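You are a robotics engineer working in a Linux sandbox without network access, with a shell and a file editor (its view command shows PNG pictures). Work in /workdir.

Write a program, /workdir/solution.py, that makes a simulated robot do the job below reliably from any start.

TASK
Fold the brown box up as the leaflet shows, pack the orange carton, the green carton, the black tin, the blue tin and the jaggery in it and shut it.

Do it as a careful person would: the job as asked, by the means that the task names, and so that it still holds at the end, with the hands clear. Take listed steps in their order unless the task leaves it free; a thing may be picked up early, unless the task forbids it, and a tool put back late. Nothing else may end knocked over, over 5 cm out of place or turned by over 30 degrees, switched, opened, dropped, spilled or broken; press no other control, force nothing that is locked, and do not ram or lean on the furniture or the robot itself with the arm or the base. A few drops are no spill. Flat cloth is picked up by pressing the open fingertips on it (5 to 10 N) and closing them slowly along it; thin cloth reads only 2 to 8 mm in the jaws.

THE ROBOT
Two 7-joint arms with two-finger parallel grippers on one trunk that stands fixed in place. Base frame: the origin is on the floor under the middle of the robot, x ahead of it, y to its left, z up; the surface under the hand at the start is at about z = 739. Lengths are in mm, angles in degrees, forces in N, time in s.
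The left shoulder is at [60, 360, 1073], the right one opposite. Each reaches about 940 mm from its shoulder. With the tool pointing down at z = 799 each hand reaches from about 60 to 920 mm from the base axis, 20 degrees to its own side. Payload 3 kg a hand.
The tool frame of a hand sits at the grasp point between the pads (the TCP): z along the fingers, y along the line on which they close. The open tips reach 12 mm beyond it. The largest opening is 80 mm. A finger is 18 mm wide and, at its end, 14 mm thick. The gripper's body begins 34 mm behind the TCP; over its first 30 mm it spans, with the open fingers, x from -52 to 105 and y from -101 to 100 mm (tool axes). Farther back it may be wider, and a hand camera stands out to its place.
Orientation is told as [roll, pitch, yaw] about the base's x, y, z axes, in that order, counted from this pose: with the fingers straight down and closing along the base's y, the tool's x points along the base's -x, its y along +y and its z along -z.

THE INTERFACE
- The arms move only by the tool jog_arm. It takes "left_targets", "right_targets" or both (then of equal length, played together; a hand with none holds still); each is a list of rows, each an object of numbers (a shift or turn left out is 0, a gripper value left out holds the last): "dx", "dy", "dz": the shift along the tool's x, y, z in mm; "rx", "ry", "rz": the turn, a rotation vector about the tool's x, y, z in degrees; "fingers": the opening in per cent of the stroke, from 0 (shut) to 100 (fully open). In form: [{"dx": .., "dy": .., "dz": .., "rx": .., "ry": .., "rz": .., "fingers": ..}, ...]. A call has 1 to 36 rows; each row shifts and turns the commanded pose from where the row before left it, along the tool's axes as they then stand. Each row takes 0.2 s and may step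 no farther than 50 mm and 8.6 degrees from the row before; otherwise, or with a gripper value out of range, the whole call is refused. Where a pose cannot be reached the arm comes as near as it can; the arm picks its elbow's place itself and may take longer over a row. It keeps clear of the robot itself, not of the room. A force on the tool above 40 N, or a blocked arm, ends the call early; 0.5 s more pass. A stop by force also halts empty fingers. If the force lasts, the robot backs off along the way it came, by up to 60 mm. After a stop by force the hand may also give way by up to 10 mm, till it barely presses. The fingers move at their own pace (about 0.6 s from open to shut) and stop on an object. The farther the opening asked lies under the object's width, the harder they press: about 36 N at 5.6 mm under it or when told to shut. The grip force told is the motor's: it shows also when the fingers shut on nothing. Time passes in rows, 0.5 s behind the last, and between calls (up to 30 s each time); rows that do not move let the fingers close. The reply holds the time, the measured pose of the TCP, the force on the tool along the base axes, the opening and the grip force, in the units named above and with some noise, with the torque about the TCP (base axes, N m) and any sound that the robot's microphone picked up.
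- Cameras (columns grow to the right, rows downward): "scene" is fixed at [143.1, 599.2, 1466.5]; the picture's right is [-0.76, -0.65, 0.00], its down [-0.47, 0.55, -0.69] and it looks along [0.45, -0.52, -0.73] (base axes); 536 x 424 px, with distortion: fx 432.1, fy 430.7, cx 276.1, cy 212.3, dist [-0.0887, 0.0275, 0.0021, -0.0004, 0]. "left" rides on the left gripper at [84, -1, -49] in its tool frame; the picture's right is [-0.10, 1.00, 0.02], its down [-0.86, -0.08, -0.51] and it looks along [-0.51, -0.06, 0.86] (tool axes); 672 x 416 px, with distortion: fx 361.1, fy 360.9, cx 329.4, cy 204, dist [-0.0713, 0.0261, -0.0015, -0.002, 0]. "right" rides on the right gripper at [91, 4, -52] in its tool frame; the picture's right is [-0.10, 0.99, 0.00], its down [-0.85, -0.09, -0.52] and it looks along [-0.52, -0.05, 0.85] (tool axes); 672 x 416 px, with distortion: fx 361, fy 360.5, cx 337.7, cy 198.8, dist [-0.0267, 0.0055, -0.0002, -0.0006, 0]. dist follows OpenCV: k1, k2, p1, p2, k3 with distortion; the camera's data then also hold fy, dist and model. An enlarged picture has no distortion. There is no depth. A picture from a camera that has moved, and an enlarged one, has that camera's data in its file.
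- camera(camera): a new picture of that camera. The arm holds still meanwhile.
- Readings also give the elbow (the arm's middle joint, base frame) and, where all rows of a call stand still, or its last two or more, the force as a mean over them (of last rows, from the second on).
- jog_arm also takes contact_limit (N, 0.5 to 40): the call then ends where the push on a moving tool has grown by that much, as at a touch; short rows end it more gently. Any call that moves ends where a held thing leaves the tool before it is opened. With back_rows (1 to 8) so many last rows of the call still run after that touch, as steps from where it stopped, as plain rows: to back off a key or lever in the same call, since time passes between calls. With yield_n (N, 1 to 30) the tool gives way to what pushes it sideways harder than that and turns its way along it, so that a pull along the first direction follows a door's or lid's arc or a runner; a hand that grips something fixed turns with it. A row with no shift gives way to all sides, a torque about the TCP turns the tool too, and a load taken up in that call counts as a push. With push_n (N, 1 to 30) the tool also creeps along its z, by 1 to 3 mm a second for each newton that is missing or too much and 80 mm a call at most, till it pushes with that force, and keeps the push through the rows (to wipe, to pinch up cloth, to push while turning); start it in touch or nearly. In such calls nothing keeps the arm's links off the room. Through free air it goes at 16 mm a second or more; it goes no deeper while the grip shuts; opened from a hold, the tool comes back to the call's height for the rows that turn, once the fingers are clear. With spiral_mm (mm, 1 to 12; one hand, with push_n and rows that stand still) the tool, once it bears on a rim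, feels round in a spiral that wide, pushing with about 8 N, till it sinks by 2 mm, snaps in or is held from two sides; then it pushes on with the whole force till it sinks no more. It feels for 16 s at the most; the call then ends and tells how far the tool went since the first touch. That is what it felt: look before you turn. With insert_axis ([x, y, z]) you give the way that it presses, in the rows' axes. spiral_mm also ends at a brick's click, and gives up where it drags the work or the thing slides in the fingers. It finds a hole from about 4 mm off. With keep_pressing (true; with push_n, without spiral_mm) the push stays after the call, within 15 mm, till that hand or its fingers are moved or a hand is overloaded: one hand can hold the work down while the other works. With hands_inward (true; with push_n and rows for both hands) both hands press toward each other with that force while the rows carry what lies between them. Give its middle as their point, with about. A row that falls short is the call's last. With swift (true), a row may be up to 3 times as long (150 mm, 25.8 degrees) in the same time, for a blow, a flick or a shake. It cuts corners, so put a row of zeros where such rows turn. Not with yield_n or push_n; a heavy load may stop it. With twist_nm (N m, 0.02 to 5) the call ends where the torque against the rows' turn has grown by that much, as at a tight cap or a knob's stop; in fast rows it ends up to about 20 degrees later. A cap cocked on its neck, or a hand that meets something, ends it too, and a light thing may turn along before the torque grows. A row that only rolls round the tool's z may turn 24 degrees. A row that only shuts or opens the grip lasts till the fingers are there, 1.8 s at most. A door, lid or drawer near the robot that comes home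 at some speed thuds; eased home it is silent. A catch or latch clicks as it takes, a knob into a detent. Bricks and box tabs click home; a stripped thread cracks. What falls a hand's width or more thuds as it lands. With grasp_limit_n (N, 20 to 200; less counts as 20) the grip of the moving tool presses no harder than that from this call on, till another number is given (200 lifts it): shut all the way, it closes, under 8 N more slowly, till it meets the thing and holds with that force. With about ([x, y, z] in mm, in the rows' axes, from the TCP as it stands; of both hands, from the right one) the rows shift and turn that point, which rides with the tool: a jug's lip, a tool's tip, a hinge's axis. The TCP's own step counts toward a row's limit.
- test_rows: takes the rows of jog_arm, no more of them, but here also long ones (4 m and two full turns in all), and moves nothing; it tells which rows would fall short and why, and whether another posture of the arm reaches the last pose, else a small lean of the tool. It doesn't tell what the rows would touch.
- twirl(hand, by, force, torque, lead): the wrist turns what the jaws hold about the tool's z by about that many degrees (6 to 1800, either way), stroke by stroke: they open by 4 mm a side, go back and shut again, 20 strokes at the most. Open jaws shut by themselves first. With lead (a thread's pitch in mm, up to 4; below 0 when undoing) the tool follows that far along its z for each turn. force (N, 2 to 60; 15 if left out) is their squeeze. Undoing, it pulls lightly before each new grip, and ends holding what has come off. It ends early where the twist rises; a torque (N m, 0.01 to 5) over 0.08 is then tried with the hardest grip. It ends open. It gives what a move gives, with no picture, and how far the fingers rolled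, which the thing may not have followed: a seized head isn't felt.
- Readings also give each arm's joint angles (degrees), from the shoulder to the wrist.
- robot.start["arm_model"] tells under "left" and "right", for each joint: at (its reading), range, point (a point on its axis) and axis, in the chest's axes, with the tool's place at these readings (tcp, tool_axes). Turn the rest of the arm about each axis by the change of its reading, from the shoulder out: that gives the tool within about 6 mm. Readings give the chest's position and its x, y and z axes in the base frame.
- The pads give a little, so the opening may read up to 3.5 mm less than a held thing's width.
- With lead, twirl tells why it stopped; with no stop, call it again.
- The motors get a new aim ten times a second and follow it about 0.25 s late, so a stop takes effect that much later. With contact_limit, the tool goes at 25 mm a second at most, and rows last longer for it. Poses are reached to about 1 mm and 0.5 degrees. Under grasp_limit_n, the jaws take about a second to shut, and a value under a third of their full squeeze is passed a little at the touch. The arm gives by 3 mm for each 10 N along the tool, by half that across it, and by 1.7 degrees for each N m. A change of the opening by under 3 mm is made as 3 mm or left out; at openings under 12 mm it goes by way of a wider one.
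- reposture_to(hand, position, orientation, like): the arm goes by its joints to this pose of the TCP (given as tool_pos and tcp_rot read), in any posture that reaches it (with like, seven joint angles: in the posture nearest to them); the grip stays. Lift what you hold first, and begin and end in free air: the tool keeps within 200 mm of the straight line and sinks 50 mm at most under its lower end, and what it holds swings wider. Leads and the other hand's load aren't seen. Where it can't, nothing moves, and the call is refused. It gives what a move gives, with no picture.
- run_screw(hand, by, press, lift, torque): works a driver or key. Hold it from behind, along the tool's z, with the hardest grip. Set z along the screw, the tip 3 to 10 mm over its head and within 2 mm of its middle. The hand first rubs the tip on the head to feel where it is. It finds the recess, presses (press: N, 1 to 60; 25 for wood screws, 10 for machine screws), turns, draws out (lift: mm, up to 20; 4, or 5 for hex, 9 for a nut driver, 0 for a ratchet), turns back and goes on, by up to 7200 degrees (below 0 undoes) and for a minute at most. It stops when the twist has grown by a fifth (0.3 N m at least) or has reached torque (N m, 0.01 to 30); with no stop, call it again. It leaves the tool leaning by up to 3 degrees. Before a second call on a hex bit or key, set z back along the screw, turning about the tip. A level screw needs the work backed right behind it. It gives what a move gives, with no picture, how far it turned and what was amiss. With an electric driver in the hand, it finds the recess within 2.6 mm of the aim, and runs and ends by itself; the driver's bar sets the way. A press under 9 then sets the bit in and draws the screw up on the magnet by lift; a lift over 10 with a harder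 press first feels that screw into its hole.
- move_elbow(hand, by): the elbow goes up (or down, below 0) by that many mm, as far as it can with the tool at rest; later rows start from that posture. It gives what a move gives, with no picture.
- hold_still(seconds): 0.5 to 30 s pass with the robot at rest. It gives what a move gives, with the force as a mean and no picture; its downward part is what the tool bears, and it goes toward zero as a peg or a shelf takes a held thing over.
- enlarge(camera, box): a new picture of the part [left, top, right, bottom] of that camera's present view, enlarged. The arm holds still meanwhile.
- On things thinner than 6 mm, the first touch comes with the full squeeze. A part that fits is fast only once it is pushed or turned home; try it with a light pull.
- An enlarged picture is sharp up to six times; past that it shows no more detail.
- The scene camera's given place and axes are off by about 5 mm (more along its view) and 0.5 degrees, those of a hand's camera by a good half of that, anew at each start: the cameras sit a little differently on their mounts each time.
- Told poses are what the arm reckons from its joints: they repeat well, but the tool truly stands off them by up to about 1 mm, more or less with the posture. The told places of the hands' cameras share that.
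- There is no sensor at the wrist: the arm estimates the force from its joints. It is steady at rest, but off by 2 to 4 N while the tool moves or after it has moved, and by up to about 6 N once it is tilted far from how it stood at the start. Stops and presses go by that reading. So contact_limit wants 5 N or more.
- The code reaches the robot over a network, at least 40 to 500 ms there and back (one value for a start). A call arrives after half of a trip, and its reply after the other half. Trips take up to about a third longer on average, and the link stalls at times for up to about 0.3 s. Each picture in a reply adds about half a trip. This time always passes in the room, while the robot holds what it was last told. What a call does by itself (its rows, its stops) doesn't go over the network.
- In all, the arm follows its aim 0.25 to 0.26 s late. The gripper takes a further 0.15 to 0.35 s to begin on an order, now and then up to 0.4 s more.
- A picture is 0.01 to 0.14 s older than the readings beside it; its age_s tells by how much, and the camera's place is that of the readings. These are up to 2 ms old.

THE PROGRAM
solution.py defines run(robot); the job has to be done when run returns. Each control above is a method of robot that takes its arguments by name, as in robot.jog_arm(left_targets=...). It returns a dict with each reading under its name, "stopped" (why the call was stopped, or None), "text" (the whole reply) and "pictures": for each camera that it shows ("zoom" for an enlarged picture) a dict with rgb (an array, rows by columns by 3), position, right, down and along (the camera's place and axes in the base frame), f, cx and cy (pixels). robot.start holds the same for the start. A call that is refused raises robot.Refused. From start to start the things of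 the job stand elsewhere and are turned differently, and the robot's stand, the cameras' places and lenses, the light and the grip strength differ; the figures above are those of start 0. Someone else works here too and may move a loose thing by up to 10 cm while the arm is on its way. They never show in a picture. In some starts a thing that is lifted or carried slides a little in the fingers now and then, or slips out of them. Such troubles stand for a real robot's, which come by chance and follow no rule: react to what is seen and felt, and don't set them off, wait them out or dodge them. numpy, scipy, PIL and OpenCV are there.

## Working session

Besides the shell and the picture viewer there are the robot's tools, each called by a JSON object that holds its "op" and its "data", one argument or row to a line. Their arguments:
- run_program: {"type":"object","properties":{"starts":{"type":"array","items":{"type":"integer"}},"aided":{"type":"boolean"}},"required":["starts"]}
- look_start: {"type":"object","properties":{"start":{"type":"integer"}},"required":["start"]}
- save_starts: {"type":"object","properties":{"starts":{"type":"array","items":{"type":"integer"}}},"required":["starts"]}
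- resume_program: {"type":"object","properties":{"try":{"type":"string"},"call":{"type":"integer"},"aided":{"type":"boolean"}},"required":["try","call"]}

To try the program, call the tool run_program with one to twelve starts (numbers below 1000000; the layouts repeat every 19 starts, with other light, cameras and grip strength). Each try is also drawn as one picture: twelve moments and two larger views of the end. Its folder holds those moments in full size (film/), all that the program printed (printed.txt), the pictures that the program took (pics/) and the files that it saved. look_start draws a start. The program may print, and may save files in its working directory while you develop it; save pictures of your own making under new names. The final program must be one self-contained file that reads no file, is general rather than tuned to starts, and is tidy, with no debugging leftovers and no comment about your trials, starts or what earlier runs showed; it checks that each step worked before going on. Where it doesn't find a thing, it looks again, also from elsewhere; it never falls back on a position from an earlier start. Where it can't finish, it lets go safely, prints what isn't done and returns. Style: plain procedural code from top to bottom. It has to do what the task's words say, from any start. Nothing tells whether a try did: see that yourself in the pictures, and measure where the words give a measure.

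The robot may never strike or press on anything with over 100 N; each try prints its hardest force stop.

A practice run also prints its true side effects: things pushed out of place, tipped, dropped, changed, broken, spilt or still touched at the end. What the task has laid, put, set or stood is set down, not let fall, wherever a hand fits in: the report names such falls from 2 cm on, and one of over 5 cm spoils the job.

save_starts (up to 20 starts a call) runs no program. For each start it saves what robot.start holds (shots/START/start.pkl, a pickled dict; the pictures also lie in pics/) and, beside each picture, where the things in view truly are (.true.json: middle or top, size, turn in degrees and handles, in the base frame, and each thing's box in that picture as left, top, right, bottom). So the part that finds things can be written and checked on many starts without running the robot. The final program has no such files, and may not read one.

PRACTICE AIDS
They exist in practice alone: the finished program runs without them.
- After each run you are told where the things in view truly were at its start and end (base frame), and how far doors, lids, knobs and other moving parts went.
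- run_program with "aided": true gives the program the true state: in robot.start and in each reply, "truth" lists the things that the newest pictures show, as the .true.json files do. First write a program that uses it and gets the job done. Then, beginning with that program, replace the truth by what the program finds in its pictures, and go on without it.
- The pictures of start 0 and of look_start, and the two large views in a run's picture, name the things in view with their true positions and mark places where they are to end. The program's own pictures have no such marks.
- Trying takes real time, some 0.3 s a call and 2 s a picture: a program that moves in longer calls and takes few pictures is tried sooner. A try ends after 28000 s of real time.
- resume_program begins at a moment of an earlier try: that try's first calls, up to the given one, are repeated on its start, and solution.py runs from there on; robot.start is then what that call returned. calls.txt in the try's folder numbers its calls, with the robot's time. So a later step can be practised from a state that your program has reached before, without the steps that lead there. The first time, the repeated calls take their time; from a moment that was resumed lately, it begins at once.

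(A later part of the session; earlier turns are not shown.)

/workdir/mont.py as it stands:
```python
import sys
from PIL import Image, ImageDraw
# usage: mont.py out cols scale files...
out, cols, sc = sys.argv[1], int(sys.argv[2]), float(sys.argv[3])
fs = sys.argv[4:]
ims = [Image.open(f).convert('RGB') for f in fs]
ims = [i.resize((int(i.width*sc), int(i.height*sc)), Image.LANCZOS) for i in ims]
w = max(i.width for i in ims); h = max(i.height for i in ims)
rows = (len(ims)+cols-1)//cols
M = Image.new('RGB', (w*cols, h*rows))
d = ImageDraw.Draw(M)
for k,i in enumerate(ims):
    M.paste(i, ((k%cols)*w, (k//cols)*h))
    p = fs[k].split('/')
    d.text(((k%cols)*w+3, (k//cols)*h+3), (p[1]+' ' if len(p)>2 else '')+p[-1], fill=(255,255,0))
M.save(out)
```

{"op": "run_program", "data": {
  "starts": [48,49,50,51,52,53,54,55,56],
  "aided": true
}}

```text
start 48: the program ran to its end; ended at 60 s after 45 calls; force stops 0; side effects: none; picture: runs/067_start48/film.png
truly, at the start (base frame, mm): brown box middle [497.0, 96.0, 742.0], turned -54.0 degrees; orange carton middle [565.0, -157.0, 758.0], turned -22.0 degrees; brown box inside top [498.0, 97.0, 744.0], turned -54.0 degrees; green carton middle [650.0, -212.0, 758.0], turned -37.0 degrees; black tin middle [642.0, -322.0, 758.0], turned 122.0 degrees; blue tin middle [526.0, -291.0, 758.0], turned 32.0 degrees; jaggery middle [550.0, -375.0, 758.0], turned -29.0 degrees; brown box front wall middle [412.0, 35.0, 742.0], turned to -0.0 degrees (shut 90.0, open 0.0); brown box wall top middle [389.0, 19.0, 742.0], turned to -0.0 degrees (shut 90.0, open 0.0); brown box inner wall middle [367.0, 3.0, 742.0], turned to -0.0 degrees (shut 90.0, open 0.0); brown box left front ear middle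 [344.0, 130.0, 742.0], turned to -0.0 degrees (shut 90.0, open 0.0); remedy board middle [598.0, -275.0, 744.0], turned -16.0 degrees; brown box right front ear middle [480.0, -60.0, 742.0], turned to -0.0 degrees (shut 90.0, open 0.0); brown box left side middle [429.0, 191.0, 742.0], turned to 0.0 degrees (shut 90.0, open 0.0); yellow towel middle [369.0, -611.0, 761.0], its own corners [[397.0, -719.0, 742.0], [444.0, -662.0, 755.0], [308.0, -488.0, 742.0], [402.0, -684.0, 784.0]], 18% lying open; brown box right side middle [565.0, 2.0, 742.0], turned to 0.0 degrees (shut 90.0, open 0.0)
truly, at the end (base frame, mm): brown box middle [497.0, 96.0, 742.0], turned -54.0 degrees; orange carton middle [565.0, -157.0, 758.0], turned -22.0 degrees; brown box inside top [498.0, 97.0, 744.0], turned -54.0 degrees; green carton middle [650.0, -212.0, 758.0], turned -37.0 degrees; black tin middle [642.0, -322.0, 758.0], turned 122.0 degrees; blue tin middle [526.0, -291.0, 758.0], turned 32.0 degrees; jaggery middle [550.0, -375.0, 758.0], turned -29.0 degrees; remedy board middle [598.0, -275.0, 744.0], turned -16.0 degrees; red tray middle [625.0, -614.0, 750.0], turned -86.0 degrees; brown box left lid wing middle [603.0, 303.0, 742.0], turned to 0.0 degrees (shut 90.0, open 0.0); yellow towel middle [369.0, -611.0, 761.0], its own corners [[397.0, -719.0, 742.0], [444.0, -662.0, 755.0], [308.0, -488.0, 742.0], [402.0, -684.0, 784.0]], 18% lying open; brown box left back ear middle [513.0, 251.0, 742.0], turned to 0.0 degrees (shut 90.0, open 0.0); brown box right front ear middle [480.0, -60.0, 742.0], turned to 0.0 degrees (shut 90.0, open 0.0); brown box left side middle [429.0, 191.0, 742.0], turned to 0.0 degrees (shut 90.0, open 0.0); brown box lid middle [662.0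, 215.0, 742.0], turned to 0.0 degrees (shut 90.0, open 0.0); brown box lid flap middle [739.0, 270.0, 742.0], turned to 0.0 degrees (shut 90.0, open 0.0)
truly, parts that move: brown box front wall turns from 90 (shut) to 0 (open) degrees: -0 at the start, -0 to -0 on the way, 0 at the end; brown box wall top turns from 90 (shut) to 0 (open) degrees: -0 at the start, -0 to -0 on the way, -0 at the end; brown box inner wall turns from 90 (shut) to 0 (open) degrees: -0 at the start, -0 to -0 on the way, -0 at the end; brown box left front ear turns from 90 (shut) to 0 (open) degrees: -0 at the start, -0 to -0 on the way, 0 at the end; brown box right front ear turns from 90 (shut) to 0 (open) degrees: -0 at the start, -0 to -0 on the way, 0 at the end; brown box left side turns from 90 (shut) to 0 (open) degrees: 0 at the start, 0 to 0 on the way, 0 at the end; brown box right side turns from 90 (shut) to 0 (open) degrees: 0 at the start, 0 to 0 on the way, 0 at the end; brown box left back ear turns from 90 (shut) to 0 (open) degrees: 0 at the start, 0 to 0 on the way, 0 at the end
touch 0.3 [1.3 0.7 0.4]

start 49: the program ran to its end; ended at 72 s after 45 calls; force stops 0; side effects: none; picture: runs/067_start49/film.png
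truly, at the start (base frame, mm): brown box middle [446.0, 121.0, 742.0], turned -82.0 degrees; orange carton middle [510.0, -311.0, 758.0], turned 173.0 degrees; brown box inside top [447.0, 122.0, 743.0], turned -82.0 degrees; green carton middle [564.0, -244.0, 758.0], turned -41.0 degrees; black tin middle [508.0, -160.0, 758.0], turned -57.0 degrees; blue tin middle [465.0, -234.0, 758.0], turned 94.0 degrees; jaggery middle [438.0, -156.0, 759.0], turned 126.0 degrees; brown box back wall middle [549.0, 136.0, 742.0], turned to -0.0 degrees (shut 90.0, open 0.0); brown box left back ear middle [532.0, 252.0, 742.0], turned to 0.0 degrees (shut 90.0, open 0.0); brown box lid middle [647.0, 151.0, 742.0], turned to 0.0 degrees (shut 90.0, open 0.0); brown box right back ear middle [565.0, 21.0, 742.0], turned to 0.0 degrees (shut 90.0, open 0.0); brown box left side middle [429.0, 237.0, 742.0], turned to 0.0 degrees (shut 90.0, open 0.0); brown box right side middle [463.0, 6.0, 742.0], turned to 0.0 degrees (shut 90.0, open 0.0); brown box left lid wing middle [635.0, 256.0, 742.0], turned to 0.0 degrees (shut 90.0, open 0.0); brown box right lid wing middle [665.0, 46.0, 742.0], turned to 0.0 degrees (shut 90.0, open 0.0); brown box front wall middle [343.0, 106.0, 742.0], turned to -0.0 degrees (shut 90.0, open 0.0)
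truly, at the end (base frame, mm): brown box middle [446.0, 121.0, 742.0], turned -82.0 degrees; orange carton middle [510.0, -311.0, 758.0], turned 173.0 degrees; brown box inside top [447.0, 122.0, 743.0], turned -82.0 degrees; green carton middle [564.0, -244.0, 758.0], turned -41.0 degrees; black tin middle [508.0, -160.0, 758.0], turned -57.0 degrees; blue tin middle [465.0, -234.0, 758.0], turned 94.0 degrees; jaggery middle [457.0, -180.0, 759.0], turned 129.0 degrees; remedy board middle [500.0, -202.0, 744.0], turned -146.0 degrees; brown box right side middle [463.0, 6.0, 742.0], turned to 0.0 degrees (shut 90.0, open 0.0); brown box right front ear middle [359.0, -9.0, 742.0], turned to 0.0 degrees (shut 90.0, open 0.0); brown box right back ear middle [565.0, 21.0, 742.0], turned to 0.0 degrees (shut 90.0, open 0.0); brown box front wall middle [343.0, 106.0, 742.0], turned to 0.0 degrees (shut 90.0, open 0.0); brown box wall top middle [314.0, 102.0, 742.0], turned to -0.0 degrees (shut 90.0, open 0.0); brown box inner wall middle [287.0, 98.0, 742.0], turned to -0.0 degrees (shut 90.0, open 0.0); brown box left back ear middle [532.0, 252.0, 742.0], turned to 0.0 degrees (shut 90.0, open 0.0); brown box right lid wing middle [665.0, 46.0, 742.0], turned to 0.0 degrees (shut 90.0, open 0.0)
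truly, parts that move: brown box back wall turns from 90 (shut) to 0 (open) degrees: -0 at the start, -0 to -0 on the way, -0 at the end; brown box left back ear turns from 90 (shut) to 0 (open) degrees: 0 at the start, 0 to 0 on the way, 0 at the end; brown box lid turns from 90 (shut) to 0 (open) degrees: 0 at the start, 0 to 0 on the way, 0 at the end; brown box right back ear turns from 90 (shut) to 0 (open) degrees: 0 at the start, 0 to 0 on the way, 0 at the end; brown box left side turns from 90 (shut) to 0 (open) degrees: 0 at the start, 0 to 0 on the way, 0 at the end; brown box right side turns from 90 (shut) to 0 (open) degrees: 0 at the start, 0 to 0 on the way, 0 at the end; brown box left lid wing turns from 90 (shut) to 0 (open) degrees: 0 at the start, 0 to 0 on the way, 0 at the end; brown box right lid wing turns from 90 (shut) to 0 (open) degrees: 0 at the start, 0 to 0 on the way, 0 at the end
touch 0.1 [0.6 1.5 1.6]

start 50: the program ran to its end; ended at 50 s after 45 calls; force stops 0; side effects: none; picture: runs/067_start50/film.png
truly, at the start (base frame, mm): brown box middle [377.0, 214.0, 741.0], turned -84.0 degrees; orange carton middle [575.0, -14.0, 757.0], turned 39.0 degrees; brown box inside top [379.0, 214.0, 742.0], turned -84.0 degrees; green carton middle [553.0, -86.0, 757.0], turned -19.0 degrees; black tin middle [678.0, -39.0, 757.0], turned -42.0 degrees; blue tin middle [657.0, -132.0, 757.0], turned 137.0 degrees; jaggery middle [750.0, -61.0, 758.0], turned -63.0 degrees; brown box left lid wing middle [572.0, 341.0, 741.0], turned to 0.0 degrees (shut 90.0, open 0.0); brown box lid middle [580.0, 235.0, 741.0], turned to 0.0 degrees (shut 90.0, open 0.0); brown box left back ear middle [469.0, 341.0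, 741.0], turned to 0.0 degrees (shut 90.0, open 0.0); brown box lid flap middle [674.0, 244.0, 741.0], turned to 0.0 degrees (shut 90.0, open 0.0); brown box back wall middle [481.0, 225.0, 741.0], turned to -0.0 degrees (shut 90.0, open 0.0); remedy board middle [652.0, -69.0, 743.0], turned 84.0 degrees; brown box right lid wing middle [594.0, 130.0, 741.0], turned to 0.0 degrees (shut 90.0, open 0.0); brown box left side middle [366.0, 330.0, 741.0], turned to 0.0 degrees (shut 90.0, open 0.0); brown box right back ear middle [492.0, 109.0, 741.0], turned to 0.0 degrees (shut 90.0, open 0.0)
truly, at the end (base frame, mm): brown box middle [377.0, 214.0, 741.0], turned -84.0 degrees; orange carton middle [575.0, -14.0, 757.0], turned 39.0 degrees; brown box inside top [379.0, 214.0, 742.0], turned -84.0 degrees; green carton middle [553.0, -86.0, 757.0], turned -19.0 degrees; black tin middle [678.0, -39.0, 757.0], turned -42.0 degrees; blue tin middle [657.0, -132.0, 757.0], turned 137.0 degrees; jaggery middle [750.0, -61.0, 758.0], turned -63.0 degrees; remedy board middle [652.0, -69.0, 743.0], turned 84.0 degrees; brown box right lid wing middle [594.0, 130.0, 741.0], turned to 0.0 degrees (shut 90.0, open 0.0); brown box left back ear middle [469.0, 341.0, 741.0], turned to 0.0 degrees (shut 90.0, open 0.0); brown box left lid wing middle [572.0, 341.0, 741.0], turned to 0.0 degrees (shut 90.0, open 0.0); brown box left side middle [366.0, 330.0, 741.0], turned to 0.0 degrees (shut 90.0, open 0.0); brown box right back ear middle [492.0, 109.0, 741.0], turned to 0.0 degrees (shut 90.0, open 0.0); brown box lid flap middle [674.0, 244.0, 741.0], turned to 0.0 degrees (shut 90.0, open 0.0); brown box lid middle [580.0, 235.0, 741.0], turned to 0.0 degrees (shut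 90.0, open 0.0); brown box back wall middle [481.0, 225.0, 741.0], turned to -0.0 degrees (shut 90.0, open 0.0)
truly, parts that move: brown box left lid wing turns from 90 (shut) to 0 (open) degrees: 0 at the start, 0 to 0 on the way, 0 at the end; brown box lid turns from 90 (shut) to 0 (open) degrees: 0 at the start, 0 to 0 on the way, 0 at the end; brown box left back ear turns from 90 (shut) to 0 (open) degrees: 0 at the start, 0 to 0 on the way, 0 at the end; brown box lid flap turns from 90 (shut) to 0 (open) degrees: 0 at the start, 0 to 0 on the way, 0 at the end; brown box back wall turns from 90 (shut) to 0 (open) degrees: -0 at the start, -0 to -0 on the way, -0 at the end; brown box right lid wing turns from 90 (shut) to 0 (open) degrees: 0 at the start, 0 to 0 on the way, 0 at the end; brown box left side turns from 90 (shut) to 0 (open) degrees: 0 at the start, 0 to 0 on the way, 0 at the end; brown box right back ear turns from 90 (shut) to 0 (open) degrees: 0 at the start, 0 to 0 on the way, 0 at the end
touch -0.1 [0.6 0.  3.4]

start 51: the program ran to its end; ended at 58 s after 45 calls; force stops 0; side effects: none; picture: runs/067_start51/film.png
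truly, at the start (base frame, mm): brown box middle [605.0, 253.0, 733.0], turned 56.0 degrees; orange carton middle [835.0, -233.0, 750.0], turned 84.0 degrees; brown box inside top [604.0, 254.0, 735.0], turned 56.0 degrees; green carton middle [713.0, -264.0, 750.0], turned 114.0 degrees; black tin middle [813.0, -123.0, 750.0], turned 73.0 degrees; blue tin middle [703.0, -188.0, 750.0], turned 149.0 degrees; jaggery middle [738.0, -74.0, 750.0], turned 44.0 degrees; brown box back wall middle [519.0, 311.0, 733.0], turned to -0.0 degrees (shut 90.0, open 0.0); brown box left back ear middle [454.0, 214.0, 733.0], turned to 0.0 degrees (shut 90.0, open 0.0); brown box left side middle [540.0, 156.0, 733.0], turned to 0.0 degrees (shut 90.0, open 0.0); brown box lid middle [437.0, 366.0, 733.0], turned to -0.0 degrees (shut 90.0, open 0.0); brown box left lid wing middle [375.0, 280.0, 733.0], turned to 0.0 degrees (shut 90.0, open 0.0); remedy board middle [754.0, -169.0, 736.0], turned -163.0 degrees; brown box right back ear middle [584.0, 407.0, 733.0], turned to 0.0 degrees (shut 90.0, open 0.0); brown box right side middle [670.0, 349.0, 733.0], turned to -0.0 degrees (shut 90.0, open 0.0); brown box front wall middle [692.0, 194.0, 733.0], turned to -0.0 degrees (shut 90.0, open 0.0)
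truly, at the end (base frame, mm): brown box middle [605.0, 253.0, 733.0], turned 56.0 degrees; orange carton middle [835.0, -233.0, 750.0], turned 84.0 degrees; brown box inside top [604.0, 254.0, 735.0], turned 56.0 degrees; green carton middle [713.0, -264.0, 750.0], turned 114.0 degrees; black tin middle [813.0, -123.0, 750.0], turned 73.0 degrees; blue tin middle [703.0, -188.0, 750.0], turned 149.0 degrees; jaggery middle [738.0, -74.0, 750.0], turned 44.0 degrees; remedy board middle [754.0, -169.0, 736.0], turned -163.0 degrees; brown box inner wall middle [739.0, 163.0, 733.0], turned to -0.0 degrees (shut 90.0, open 0.0); brown box right lid wing middle [493.0, 456.0, 733.0], turned to 0.0 degrees (shut 90.0, open 0.0); brown box wall top middle [716.0, 179.0, 733.0], turned to -0.0 degrees (shut 90.0, open 0.0); brown box right back ear middle [584.0, 407.0, 733.0], turned to 0.0 degrees (shut 90.0, open 0.0); brown box lid middle [437.0, 366.0, 733.0], turned to 0.0 degrees (shut 90.0, open 0.0); brown box back wall middle [519.0, 311.0, 733.0], turned to -0.0 degrees (shut 90.0, open 0.0); brown box front wall middle [692.0, 194.0, 733.0], turned to 0.0 degrees (shut 90.0, open 0.0); brown box lid flap middle [358.0, 419.0, 733.0], turned to -0.0 degrees (shut 90.0, open 0.0)
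truly, parts that move: brown box back wall turns from 90 (shut) to 0 (open) degrees: -0 at the start, -0 to -0 on the way, -0 at the end; brown box left back ear turns from 90 (shut) to 0 (open) degrees: 0 at the start, 0 to 0 on the way, 0 at the end; brown box left side turns from 90 (shut) to 0 (open) degrees: 0 at the start, 0 to 0 on the way, 0 at the end; brown box lid turns from 90 (shut) to 0 (open) degrees: -0 at the start, -0 to -0 on the way, 0 at the end; brown box left lid wing turns from 90 (shut) to 0 (open) degrees: 0 at the start, 0 to 0 on the way, -0 at the end; brown box right back ear turns from 90 (shut) to 0 (open) degrees: 0 at the start, 0 to 0 on the way, 0 at the end; brown box right side turns from 90 (shut) to 0 (open) degrees: -0 at the start, -0 to -0 on the way, 0 at the end; brown box front wall turns from 90 (shut) to 0 (open) degrees: -0 at the start, -0 to -0 on the way, 0 at the end
touch 0.6 [1.  0.  1.1]

start 52: the program ran to its end; ended at 49 s after 45 calls; force stops 0; side effects: none; picture: runs/067_start52/film.png
truly, at the start (base frame, mm): brown box middle [425.0, 259.0, 732.0], turned -63.0 degrees; orange carton middle [761.0, -77.0, 750.0], turned 134.0 degrees; brown box inside top [427.0, 260.0, 734.0], turned -63.0 degrees; green carton middle [694.0, -167.0, 750.0], turned -170.0 degrees; black tin middle [655.0, -53.0, 750.0], turned -152.0 degrees; blue tin middle [621.0, -155.0, 750.0], turned 123.0 degrees; jaggery middle [575.0, -45.0, 750.0], turned -89.0 degrees; brown box right back ear middle [571.0, 204.0, 732.0], turned to 0.0 degrees (shut 90.0, open 0.0); brown box back wall middle [518.0, 307.0, 732.0], turned to -0.0 degrees (shut 90.0, open 0.0); brown box right lid wing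 middle [657.0, 260.0, 732.0], turned to 0.0 degrees (shut 90.0, open 0.0); brown box right side middle [479.0, 156.0, 732.0], turned to -0.0 degrees (shut 90.0, open 0.0); brown box lid middle [606.0, 353.0, 732.0], turned to 0.0 degrees (shut 90.0, open 0.0); brown box lid flap middle [689.0, 396.0, 732.0], turned to 0.0 degrees (shut 90.0, open 0.0); brown box left back ear middle [464.0, 410.0, 732.0], turned to 0.0 degrees (shut 90.0, open 0.0); remedy board middle [655.0, -102.0, 735.0], turned -119.0 degrees; brown box left lid wing middle [559.0, 448.0, 732.0], turned to 0.0 degrees (shut 90.0, open 0.0)
truly, at the end (base frame, mm): brown box middle [425.0, 259.0, 733.0], turned -63.0 degrees; orange carton middle [761.0, -77.0, 750.0], turned 134.0 degrees; brown box inside top [427.0, 260.0, 734.0], turned -63.0 degrees; green carton middle [694.0, -167.0, 750.0], turned -170.0 degrees; black tin middle [655.0, -53.0, 750.0], turned -152.0 degrees; blue tin middle [621.0, -155.0, 750.0], turned 123.0 degrees; jaggery middle [575.0, -45.0, 750.0], turned -89.0 degrees; remedy board middle [655.0, -102.0, 735.0], turned -119.0 degrees; brown box right side middle [479.0, 156.0, 733.0], turned to 0.0 degrees (shut 90.0, open 0.0); brown box right front ear middle [386.0, 107.0, 733.0], turned to 0.0 degrees (shut 90.0, open 0.0); brown box right back ear middle [571.0, 203.0, 733.0], turned to 0.0 degrees (shut 90.0, open 0.0); brown box left lid wing middle [560.0, 448.0, 733.0], turned to 0.0 degrees (shut 90.0, open 0.0); brown box left back ear middle [464.0, 410.0, 733.0], turned to 0.0 degrees (shut 90.0, open 0.0); brown box lid middle [606.0, 353.0, 732.0], turned to -0.0 degrees (shut 90.0, open 0.0); brown box back wall middle [518.0, 307.0, 733.0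], turned to 0.0 degrees (shut 90.0, open 0.0); brown box left side middle [371.0, 363.0, 733.0], turned to 0.0 degrees (shut 90.0, open 0.0)
truly, parts that move: brown box right back ear turns from 90 (shut) to 0 (open) degrees: 0 at the start, 0 to 0 on the way, 0 at the end; brown box back wall turns from 90 (shut) to 0 (open) degrees: -0 at the start, -0 to -0 on the way, 0 at the end; brown box right lid wing turns from 90 (shut) to 0 (open) degrees: 0 at the start, 0 to 0 on the way, 0 at the end; brown box right side turns from 90 (shut) to 0 (open) degrees: -0 at the start, -0 to -0 on the way, 0 at the end; brown box lid turns from 90 (shut) to 0 (open) degrees: 0 at the start, 0 to 0 on the way, -0 at the end; brown box lid flap turns from 90 (shut) to 0 (open) degrees: 0 at the start, 0 to 0 on the way, 0 at the end; brown box left back ear turns from 90 (shut) to 0 (open) degrees: 0 at the start, 0 to 0 on the way, 0 at the end; brown box left lid wing turns from 90 (shut) to 0 (open) degrees: 0 at the start, 0 to 0 on the way, 0 at the end
touch 0.7 [-0.4 -0.1  0.2]

start 53: the program ran to its end; ended at 64 s after 45 calls; force stops 0; side effects: none; picture: runs/067_start53/film.png
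truly, at the start (base frame, mm): brown box middle [457.0, 62.0, 732.0], turned -106.0 degrees; orange carton middle [462.0, -252.0, 749.0], turned -150.0 degrees; brown box inside top [459.0, 61.0, 734.0], turned -106.0 degrees; green carton middle [418.0, -323.0, 749.0], turned 167.0 degrees; black tin middle [561.0, -275.0, 748.0], turned -92.0 degrees; blue tin middle [493.0, -362.0, 748.0], turned 62.0 degrees; jaggery middle [605.0, -362.0, 748.0], turned 13.0 degrees; remedy board middle [528.0, -330.0, 735.0], turned 59.0 degrees; brown box back wall middle [558.0, 33.0, 732.0], turned to -0.0 degrees (shut 90.0, open 0.0); brown box right back ear middle [525.0, -79.0, 732.0], turned to 0.0 degrees (shut 90.0, open 0.0); brown box lid middle [653.0, 5.0, 732.0], turned to 0.0 degrees (shut 90.0, open 0.0); brown box right side middle [425.0, -50.0, 732.0], turned to 0.0 degrees (shut 90.0, open 0.0); brown box right lid wing middle [626.0, -97.0, 732.0], turned to 0.0 degrees (shut 90.0, open 0.0); brown box left back ear middle [589.0, 145.0, 732.0], turned to 0.0 degrees (shut 90.0, open 0.0); brown box left side middle [490.0, 174.0, 732.0], turned to 0.0 degrees (shut 90.0, open 0.0); brown box left lid wing middle [685.0, 107.0, 732.0], turned to 0.0 degrees (shut 90.0, open 0.0)
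truly, at the end (base frame, mm): brown box middle [458.0, 62.0, 732.0], turned -106.0 degrees; orange carton middle [462.0, -252.0, 749.0], turned -150.0 degrees; brown box inside top [459.0, 61.0, 734.0], turned -106.0 degrees; black tin middle [561.0, -275.0, 748.0], turned -92.0 degrees; blue tin middle [493.0, -362.0, 748.0], turned 62.0 degrees; jaggery middle [605.0, -362.0, 748.0], turned 13.0 degrees; remedy board middle [528.0, -330.0, 735.0], turned 59.0 degrees; brown box right lid wing middle [627.0, -98.0, 732.0], turned to 0.0 degrees (shut 90.0, open 0.0); brown box right back ear middle [525.0, -79.0, 732.0], turned to 0.0 degrees (shut 90.0, open 0.0); red tray middle [529.0, -704.0, 742.0], turned -97.0 degrees; brown box left side middle [490.0, 174.0, 732.0], turned to 0.0 degrees (shut 90.0, open 0.0); brown box left front ear middle [389.0, 203.0, 732.0], turned to 0.0 degrees (shut 90.0, open 0.0); brown box right side middle [425.0, -51.0, 732.0], turned to 0.0 degrees (shut 90.0, open 0.0); brown box lid flap middle [744.0, -21.0, 732.0], turned to 0.0 degrees (shut 90.0, open 0.0); brown box lid middle [653.0, 5.0, 732.0], turned to 0.0 degrees (shut 90.0, open 0.0); brown box left back ear middle [589.0, 145.0, 732.0], turned to 0.0 degrees (shut 90.0, open 0.0)
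truly, parts that move: brown box back wall turns from 90 (shut) to 0 (open) degrees: -0 at the start, -0 to -0 on the way, -0 at the end; brown box right back ear turns from 90 (shut) to 0 (open) degrees: 0 at the start, 0 to 0 on the way, 0 at the end; brown box lid turns from 90 (shut) to 0 (open) degrees: 0 at the start, 0 to 0 on the way, 0 at the end; brown box right side turns from 90 (shut) to 0 (open) degrees: 0 at the start, 0 to 0 on the way, 0 at the end; brown box right lid wing turns from 90 (shut) to 0 (open) degrees: 0 at the start, 0 to 0 on the way, 0 at the end; brown box left back ear turns from 90 (shut) to 0 (open) degrees: 0 at the start, 0 to 0 on the way, 0 at the end; brown box left side turns from 90 (shut) to 0 (open) degrees: 0 at the start, 0 to 0 on the way, 0 at the end; brown box left lid wing turns from 90 (shut) to 0 (open) degrees: 0 at the start, 0 to 0 on the way, 0 at the end
touch 0.8 [ 1.6 -0.7  1.5]

start 54: the program ran to its end; ended at 64 s after 45 calls; force stops 0; side effects: none; picture: runs/067_start54/film.png
truly, at the start (base frame, mm): brown box middle [518.0, 111.0, 740.0], turned -86.0 degrees; orange carton middle [744.0, -231.0, 756.0], turned 180.0 degrees; brown box inside top [520.0, 111.0, 742.0], turned -86.0 degrees; green carton middle [721.0, -153.0, 756.0], turned 133.0 degrees; black tin middle [598.0, -153.0, 756.0], turned 74.0 degrees; blue tin middle [646.0, -273.0, 756.0], turned 70.0 degrees; jaggery middle [525.0, -240.0, 757.0], turned -138.0 degrees; brown box back wall middle [622.0, 118.0, 740.0], turned to -0.0 degrees (shut 90.0, open 0.0); brown box left side middle [510.0, 227.0, 740.0], turned to 0.0 degrees (shut 90.0, open 0.0); brown box left back ear middle [613.0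, 235.0, 740.0], turned to 0.0 degrees (shut 90.0, open 0.0); remedy board middle [633.0, -220.0, 742.0], turned -78.0 degrees; brown box front wall middle [414.0, 103.0, 740.0], turned to -0.0 degrees (shut 90.0, open 0.0); brown box lid middle [721.0, 126.0, 740.0], turned to 0.0 degrees (shut 90.0, open 0.0); brown box left front ear middle [405.0, 220.0, 740.0], turned to -0.0 degrees (shut 90.0, open 0.0); brown box right side middle [527.0, -5.0, 740.0], turned to 0.0 degrees (shut 90.0, open 0.0); brown box right back ear middle [630.0, 2.0, 740.0], turned to 0.0 degrees (shut 90.0, open 0.0)
truly, at the end (base frame, mm): brown box middle [518.0, 111.0, 740.0], turned -86.0 degrees; orange carton middle [714.0, -229.0, 756.0], turned 179.0 degrees; brown box inside top [520.0, 111.0, 742.0], turned -86.0 degrees; green carton middle [721.0, -153.0, 756.0], turned 133.0 degrees; black tin middle [598.0, -153.0, 756.0], turned 74.0 degrees; blue tin middle [646.0, -273.0, 756.0], turned 70.0 degrees; jaggery middle [525.0, -240.0, 757.0], turned -138.0 degrees; remedy board middle [633.0, -220.0, 742.0], turned -78.0 degrees; brown box right side middle [527.0, -6.0, 740.0], turned to 0.0 degrees (shut 90.0, open 0.0); brown box right front ear middle [422.0, -13.0, 740.0], turned to 0.0 degrees (shut 90.0, open 0.0); brown box right back ear middle [630.0, 2.0, 740.0], turned to 0.0 degrees (shut 90.0, open 0.0); brown box left side middle [510.0, 227.0, 740.0], turned to 0.0 degrees (shut 90.0, open 0.0); brown box left back ear middle [613.0, 234.0, 740.0], turned to 0.0 degrees (shut 90.0, open 0.0); brown box right lid wing middle [732.0, 20.0, 740.0], turned to 0.0 degrees (shut 90.0, open 0.0); brown box left front ear middle [405.0, 220.0, 740.0], turned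 to 0.0 degrees (shut 90.0, open 0.0); yellow towel middle [407.0, -579.0, 759.0], its own corners [[430.0, -688.0, 739.0], [479.0, -633.0, 753.0], [352.0, -453.0, 739.0], [437.0, -653.0, 782.0]], 18% lying open
truly, parts that move: brown box back wall turns from 90 (shut) to 0 (open) degrees: -0 at the start, -0 to -0 on the way, -0 at the end; brown box left side turns from 90 (shut) to 0 (open) degrees: 0 at the start, 0 to 0 on the way, 0 at the end; brown box left back ear turns from 90 (shut) to 0 (open) degrees: 0 at the start, 0 to 0 on the way, 0 at the end; brown box front wall turns from 90 (shut) to 0 (open) degrees: -0 at the start, -0 to -0 on the way, 0 at the end; brown box lid turns from 90 (shut) to 0 (open) degrees: 0 at the start, 0 to 0 on the way, 0 at the end; brown box left front ear turns from 90 (shut) to 0 (open) degrees: -0 at the start, -0 to -0 on the way, 0 at the end; brown box right side turns from 90 (shut) to 0 (open) degrees: 0 at the start, 0 to 0 on the way, 0 at the end; brown box right back ear turns from 90 (shut) to 0 (open) degrees: 0 at the start, 0 to 0 on the way, 0 at the end
touch 0.3 [ 0.   0.4 -0.1]

start 55: the program ran to its end; ended at 61 s after 45 calls; force stops 0; side effects: none; picture: runs/067_start55/film.png
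truly, at the start (base frame, mm): brown box middle [589.0, 204.0, 746.0], turned -102.0 degrees; orange carton middle [617.0, -193.0, 762.0], turned -96.0 degrees; brown box inside top [591.0, 204.0, 747.0], turned -102.0 degrees; green carton middle [539.0, -198.0, 762.0], turned -75.0 degrees; black tin middle [533.0, -90.0, 763.0], turned -23.0 degrees; blue tin middle [625.0, -89.0, 763.0], turned 32.0 degrees; jaggery middle [556.0, -31.0, 763.0], turned 14.0 degrees; brown box left side middle [614.0, 319.0, 746.0], turned to 0.0 degrees (shut 90.0, open 0.0); brown box front wall middle [487.0, 226.0, 746.0], turned to -0.0 degrees (shut 90.0, open 0.0); brown box left front ear middle [511.0, 340.0, 746.0], turned to -0.0 degrees (shut 90.0, open 0.0); brown box wall top middle [460.0, 232.0, 746.0], turned to -0.0 degrees (shut 90.0, open 0.0); brown box back wall middle [691.0, 183.0, 746.0], turned to -0.0 degrees (shut 90.0, open 0.0); brown box left back ear middle [715.0, 297.0, 746.0], turned to 0.0 degrees (shut 90.0, open 0.0); brown box inner wall middle [432.0, 238.0, 746.0], turned to -0.0 degrees (shut 90.0, open 0.0); brown box right side middle [565.0, 90.0, 746.0], turned to 0.0 degrees (shut 90.0, open 0.0); brown box right front ear middle [462.0, 112.0, 746.0], turned to -0.0 degrees (shut 90.0, open 0.0)
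truly, at the end (base frame, mm): brown box middle [590.0, 204.0, 746.0], turned -102.0 degrees; orange carton middle [617.0, -193.0, 762.0], turned -96.0 degrees; brown box inside top [591.0, 204.0, 747.0], turned -102.0 degrees; green carton middle [539.0, -198.0, 762.0], turned -75.0 degrees; black tin middle [533.0, -90.0, 763.0], turned -23.0 degrees; blue tin middle [625.0, -89.0, 763.0], turned 32.0 degrees; jaggery middle [556.0, -31.0, 763.0], turned 14.0 degrees; remedy board middle [567.0, -115.0, 748.0], turned -173.0 degrees; brown box right side middle [565.0, 90.0, 746.0], turned to 0.0 degrees (shut 90.0, open 0.0); brown box right back ear middle [667.0, 69.0, 746.0], turned to 0.0 degrees (shut 90.0, open 0.0); brown box right front ear middle [463.0, 112.0, 746.0], turned to 0.0 degrees (shut 90.0, open 0.0); brown box right lid wing middle [769.0, 57.0, 746.0], turned to 0.0 degrees (shut 90.0, open 0.0); brown box back wall middle [691.0, 183.0, 746.0], turned to -0.0 degrees (shut 90.0, open 0.0); brown box left front ear middle [511.0, 340.0, 746.0], turned to 0.0 degrees (shut 90.0, open 0.0); brown box front wall middle [488.0, 226.0, 746.0], turned to 0.0 degrees (shut 90.0, open 0.0); brown box wall top middle [460.0, 232.0, 746.0], turned to -0.0 degrees (shut 90.0, open 0.0)
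truly, parts that move: brown box left side turns from 90 (shut) to 0 (open) degrees: 0 at the start, 0 to 0 on the way, 0 at the end; brown box front wall turns from 90 (shut) to 0 (open) degrees: -0 at the start, -0 to -0 on the way, 0 at the end; brown box left front ear turns from 90 (shut) to 0 (open) degrees: -0 at the start, -0 to -0 on the way, 0 at the end; brown box wall top turns from 90 (shut) to 0 (open) degrees: -0 at the start, -0 to -0 on the way, -0 at the end; brown box back wall turns from 90 (shut) to 0 (open) degrees: -0 at the start, -0 to -0 on the way, -0 at the end; brown box left back ear turns from 90 (shut) to 0 (open) degrees: 0 at the start, 0 to 0 on the way, 0 at the end; brown box inner wall turns from 90 (shut) to 0 (open) degrees: -0 at the start, -0 to -0 on the way, -0 at the end; brown box right side turns from 90 (shut) to 0 (open) degrees: 0 at the start, 0 to 0 on the way, 0 at the end
touch -0.1 [0.  0.2 0.9]

start 56: the program ran to its end; ended at 47 s after 45 calls; force stops 0; side effects: none; picture: runs/067_start56/film.png
truly, at the start (base frame, mm): brown box middle [447.0, 257.0, 744.0], turned -40.0 degrees; orange carton middle [666.0, -11.0, 760.0], turned -151.0 degrees; brown box inside top [448.0, 259.0, 745.0], turned -40.0 degrees; green carton middle [560.0, -35.0, 760.0], turned -148.0 degrees; black tin middle [569.0, -93.0, 761.0], turned -22.0 degrees; blue tin middle [659.0, -104.0, 761.0], turned -22.0 degrees; jaggery middle [595.0, -201.0, 760.0], turned -46.0 degrees; brown box right back ear middle [602.0, 262.0, 744.0], turned to 0.0 degrees (shut 90.0, open 0.0); brown box back wall middle [513.0, 337.0, 744.0], turned to -0.0 degrees (shut 90.0, open 0.0); brown box right side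 middle [536.0, 183.0, 744.0], turned to 0.0 degrees (shut 90.0, open 0.0); brown box right lid wing middle [660.0, 348.0, 744.0], turned to 0.0 degrees (shut 90.0, open 0.0); brown box lid middle [577.0, 413.0, 744.0], turned to 0.0 degrees (shut 90.0, open 0.0); remedy board middle [623.0, -110.0, 746.0], turned 0.0 degrees; brown box left back ear middle [424.0, 412.0, 744.0], turned to 0.0 degrees (shut 90.0, open 0.0); brown box right front ear middle [468.0, 102.0, 744.0], turned to -0.0 degrees (shut 90.0, open 0.0); brown box left side middle [357.0, 332.0, 744.0], turned to 0.0 degrees (shut 90.0, open 0.0)
truly, at the end (base frame, mm): brown box middle [447.0, 258.0, 744.0], turned -40.0 degrees; orange carton middle [666.0, -11.0, 760.0], turned -151.0 degrees; brown box inside top [448.0, 259.0, 745.0], turned -40.0 degrees; green carton middle [560.0, -35.0, 760.0], turned -148.0 degrees; black tin middle [569.0, -93.0, 761.0], turned -22.0 degrees; blue tin middle [659.0, -104.0, 761.0], turned -22.0 degrees; jaggery middle [595.0, -201.0, 760.0], turned -46.0 degrees; remedy board middle [623.0, -110.0, 746.0], turned 0.0 degrees; brown box lid middle [577.0, 413.0, 744.0], turned to 0.0 degrees (shut 90.0, open 0.0); brown box left lid wing middle [498.0, 484.0, 744.0], turned to 0.0 degrees (shut 90.0, open 0.0); brown box back wall middle [514.0, 338.0, 744.0], turned to -0.0 degrees (shut 90.0, open 0.0); brown box left back ear middle [424.0, 412.0, 744.0], turned to 0.0 degrees (shut 90.0, open 0.0); brown box lid flap middle [638.0, 486.0, 744.0], turned to 0.0 degrees (shut 90.0, open 0.0); yellow towel middle [493.0, -478.0, 763.0], its own corners [[536.0, -581.0, 743.0], [575.0, -517.0, 757.0], [416.0, -365.0, 743.0], [536.0, -546.0, 785.0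]], 18% lying open; brown box right lid wing middle [661.0, 348.0, 744.0], turned to 0.0 degrees (shut 90.0, open 0.0); red tray middle [711.0, -476.0, 752.0], turned -74.0 degrees
truly, parts that move: brown box right back ear turns from 90 (shut) to 0 (open) degrees: 0 at the start, 0 to 0 on the way, 0 at the end; brown box back wall turns from 90 (shut) to 0 (open) degrees: -0 at the start, -0 to -0 on the way, -0 at the end; brown box right side turns from 90 (shut) to 0 (open) degrees: 0 at the start, 0 to 0 on the way, 0 at the end; brown box right lid wing turns from 90 (shut) to 0 (open) degrees: 0 at the start, 0 to 0 on the way, 0 at the end; brown box lid turns from 90 (shut) to 0 (open) degrees: 0 at the start, 0 to 0 on the way, 0 at the end; brown box left back ear turns from 90 (shut) to 0 (open) degrees: 0 at the start, 0 to 0 on the way, 0 at the end; brown box right front ear turns from 90 (shut) to 0 (open) degrees: -0 at the start, -0 to -0 on the way, 0 at the end; brown box left side turns from 90 (shut) to 0 (open) degrees: 0 at the start, 0 to 0 on the way, 0 at the end
touch -0.1 [-0.1 -0.1 -0.6]
```

```bash
cd /workdir && d=runs/067_start51/pics; ls $d/*.png | head -14; python mont.py pics/a.png 3 0.8 $(ls $d/*.png | head -12)
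```

```text
runs/067_start51/pics/000_left.png
runs/067_start51/pics/000_right.png
runs/067_start51/pics/000_scene.png
runs/067_start51/pics/002_left.png
runs/067_start51/pics/003_right.png
runs/067_start51/pics/006_left.png
runs/067_start51/pics/007_right.png
runs/067_start51/pics/009_left.png
runs/067_start51/pics/010_right.png
runs/067_start51/pics/019_right.png
runs/067_start51/pics/022_right.png
runs/067_start51/pics/024_right.png
runs/067_start51/pics/027_right.png
runs/067_start51/pics/029_right.png
```

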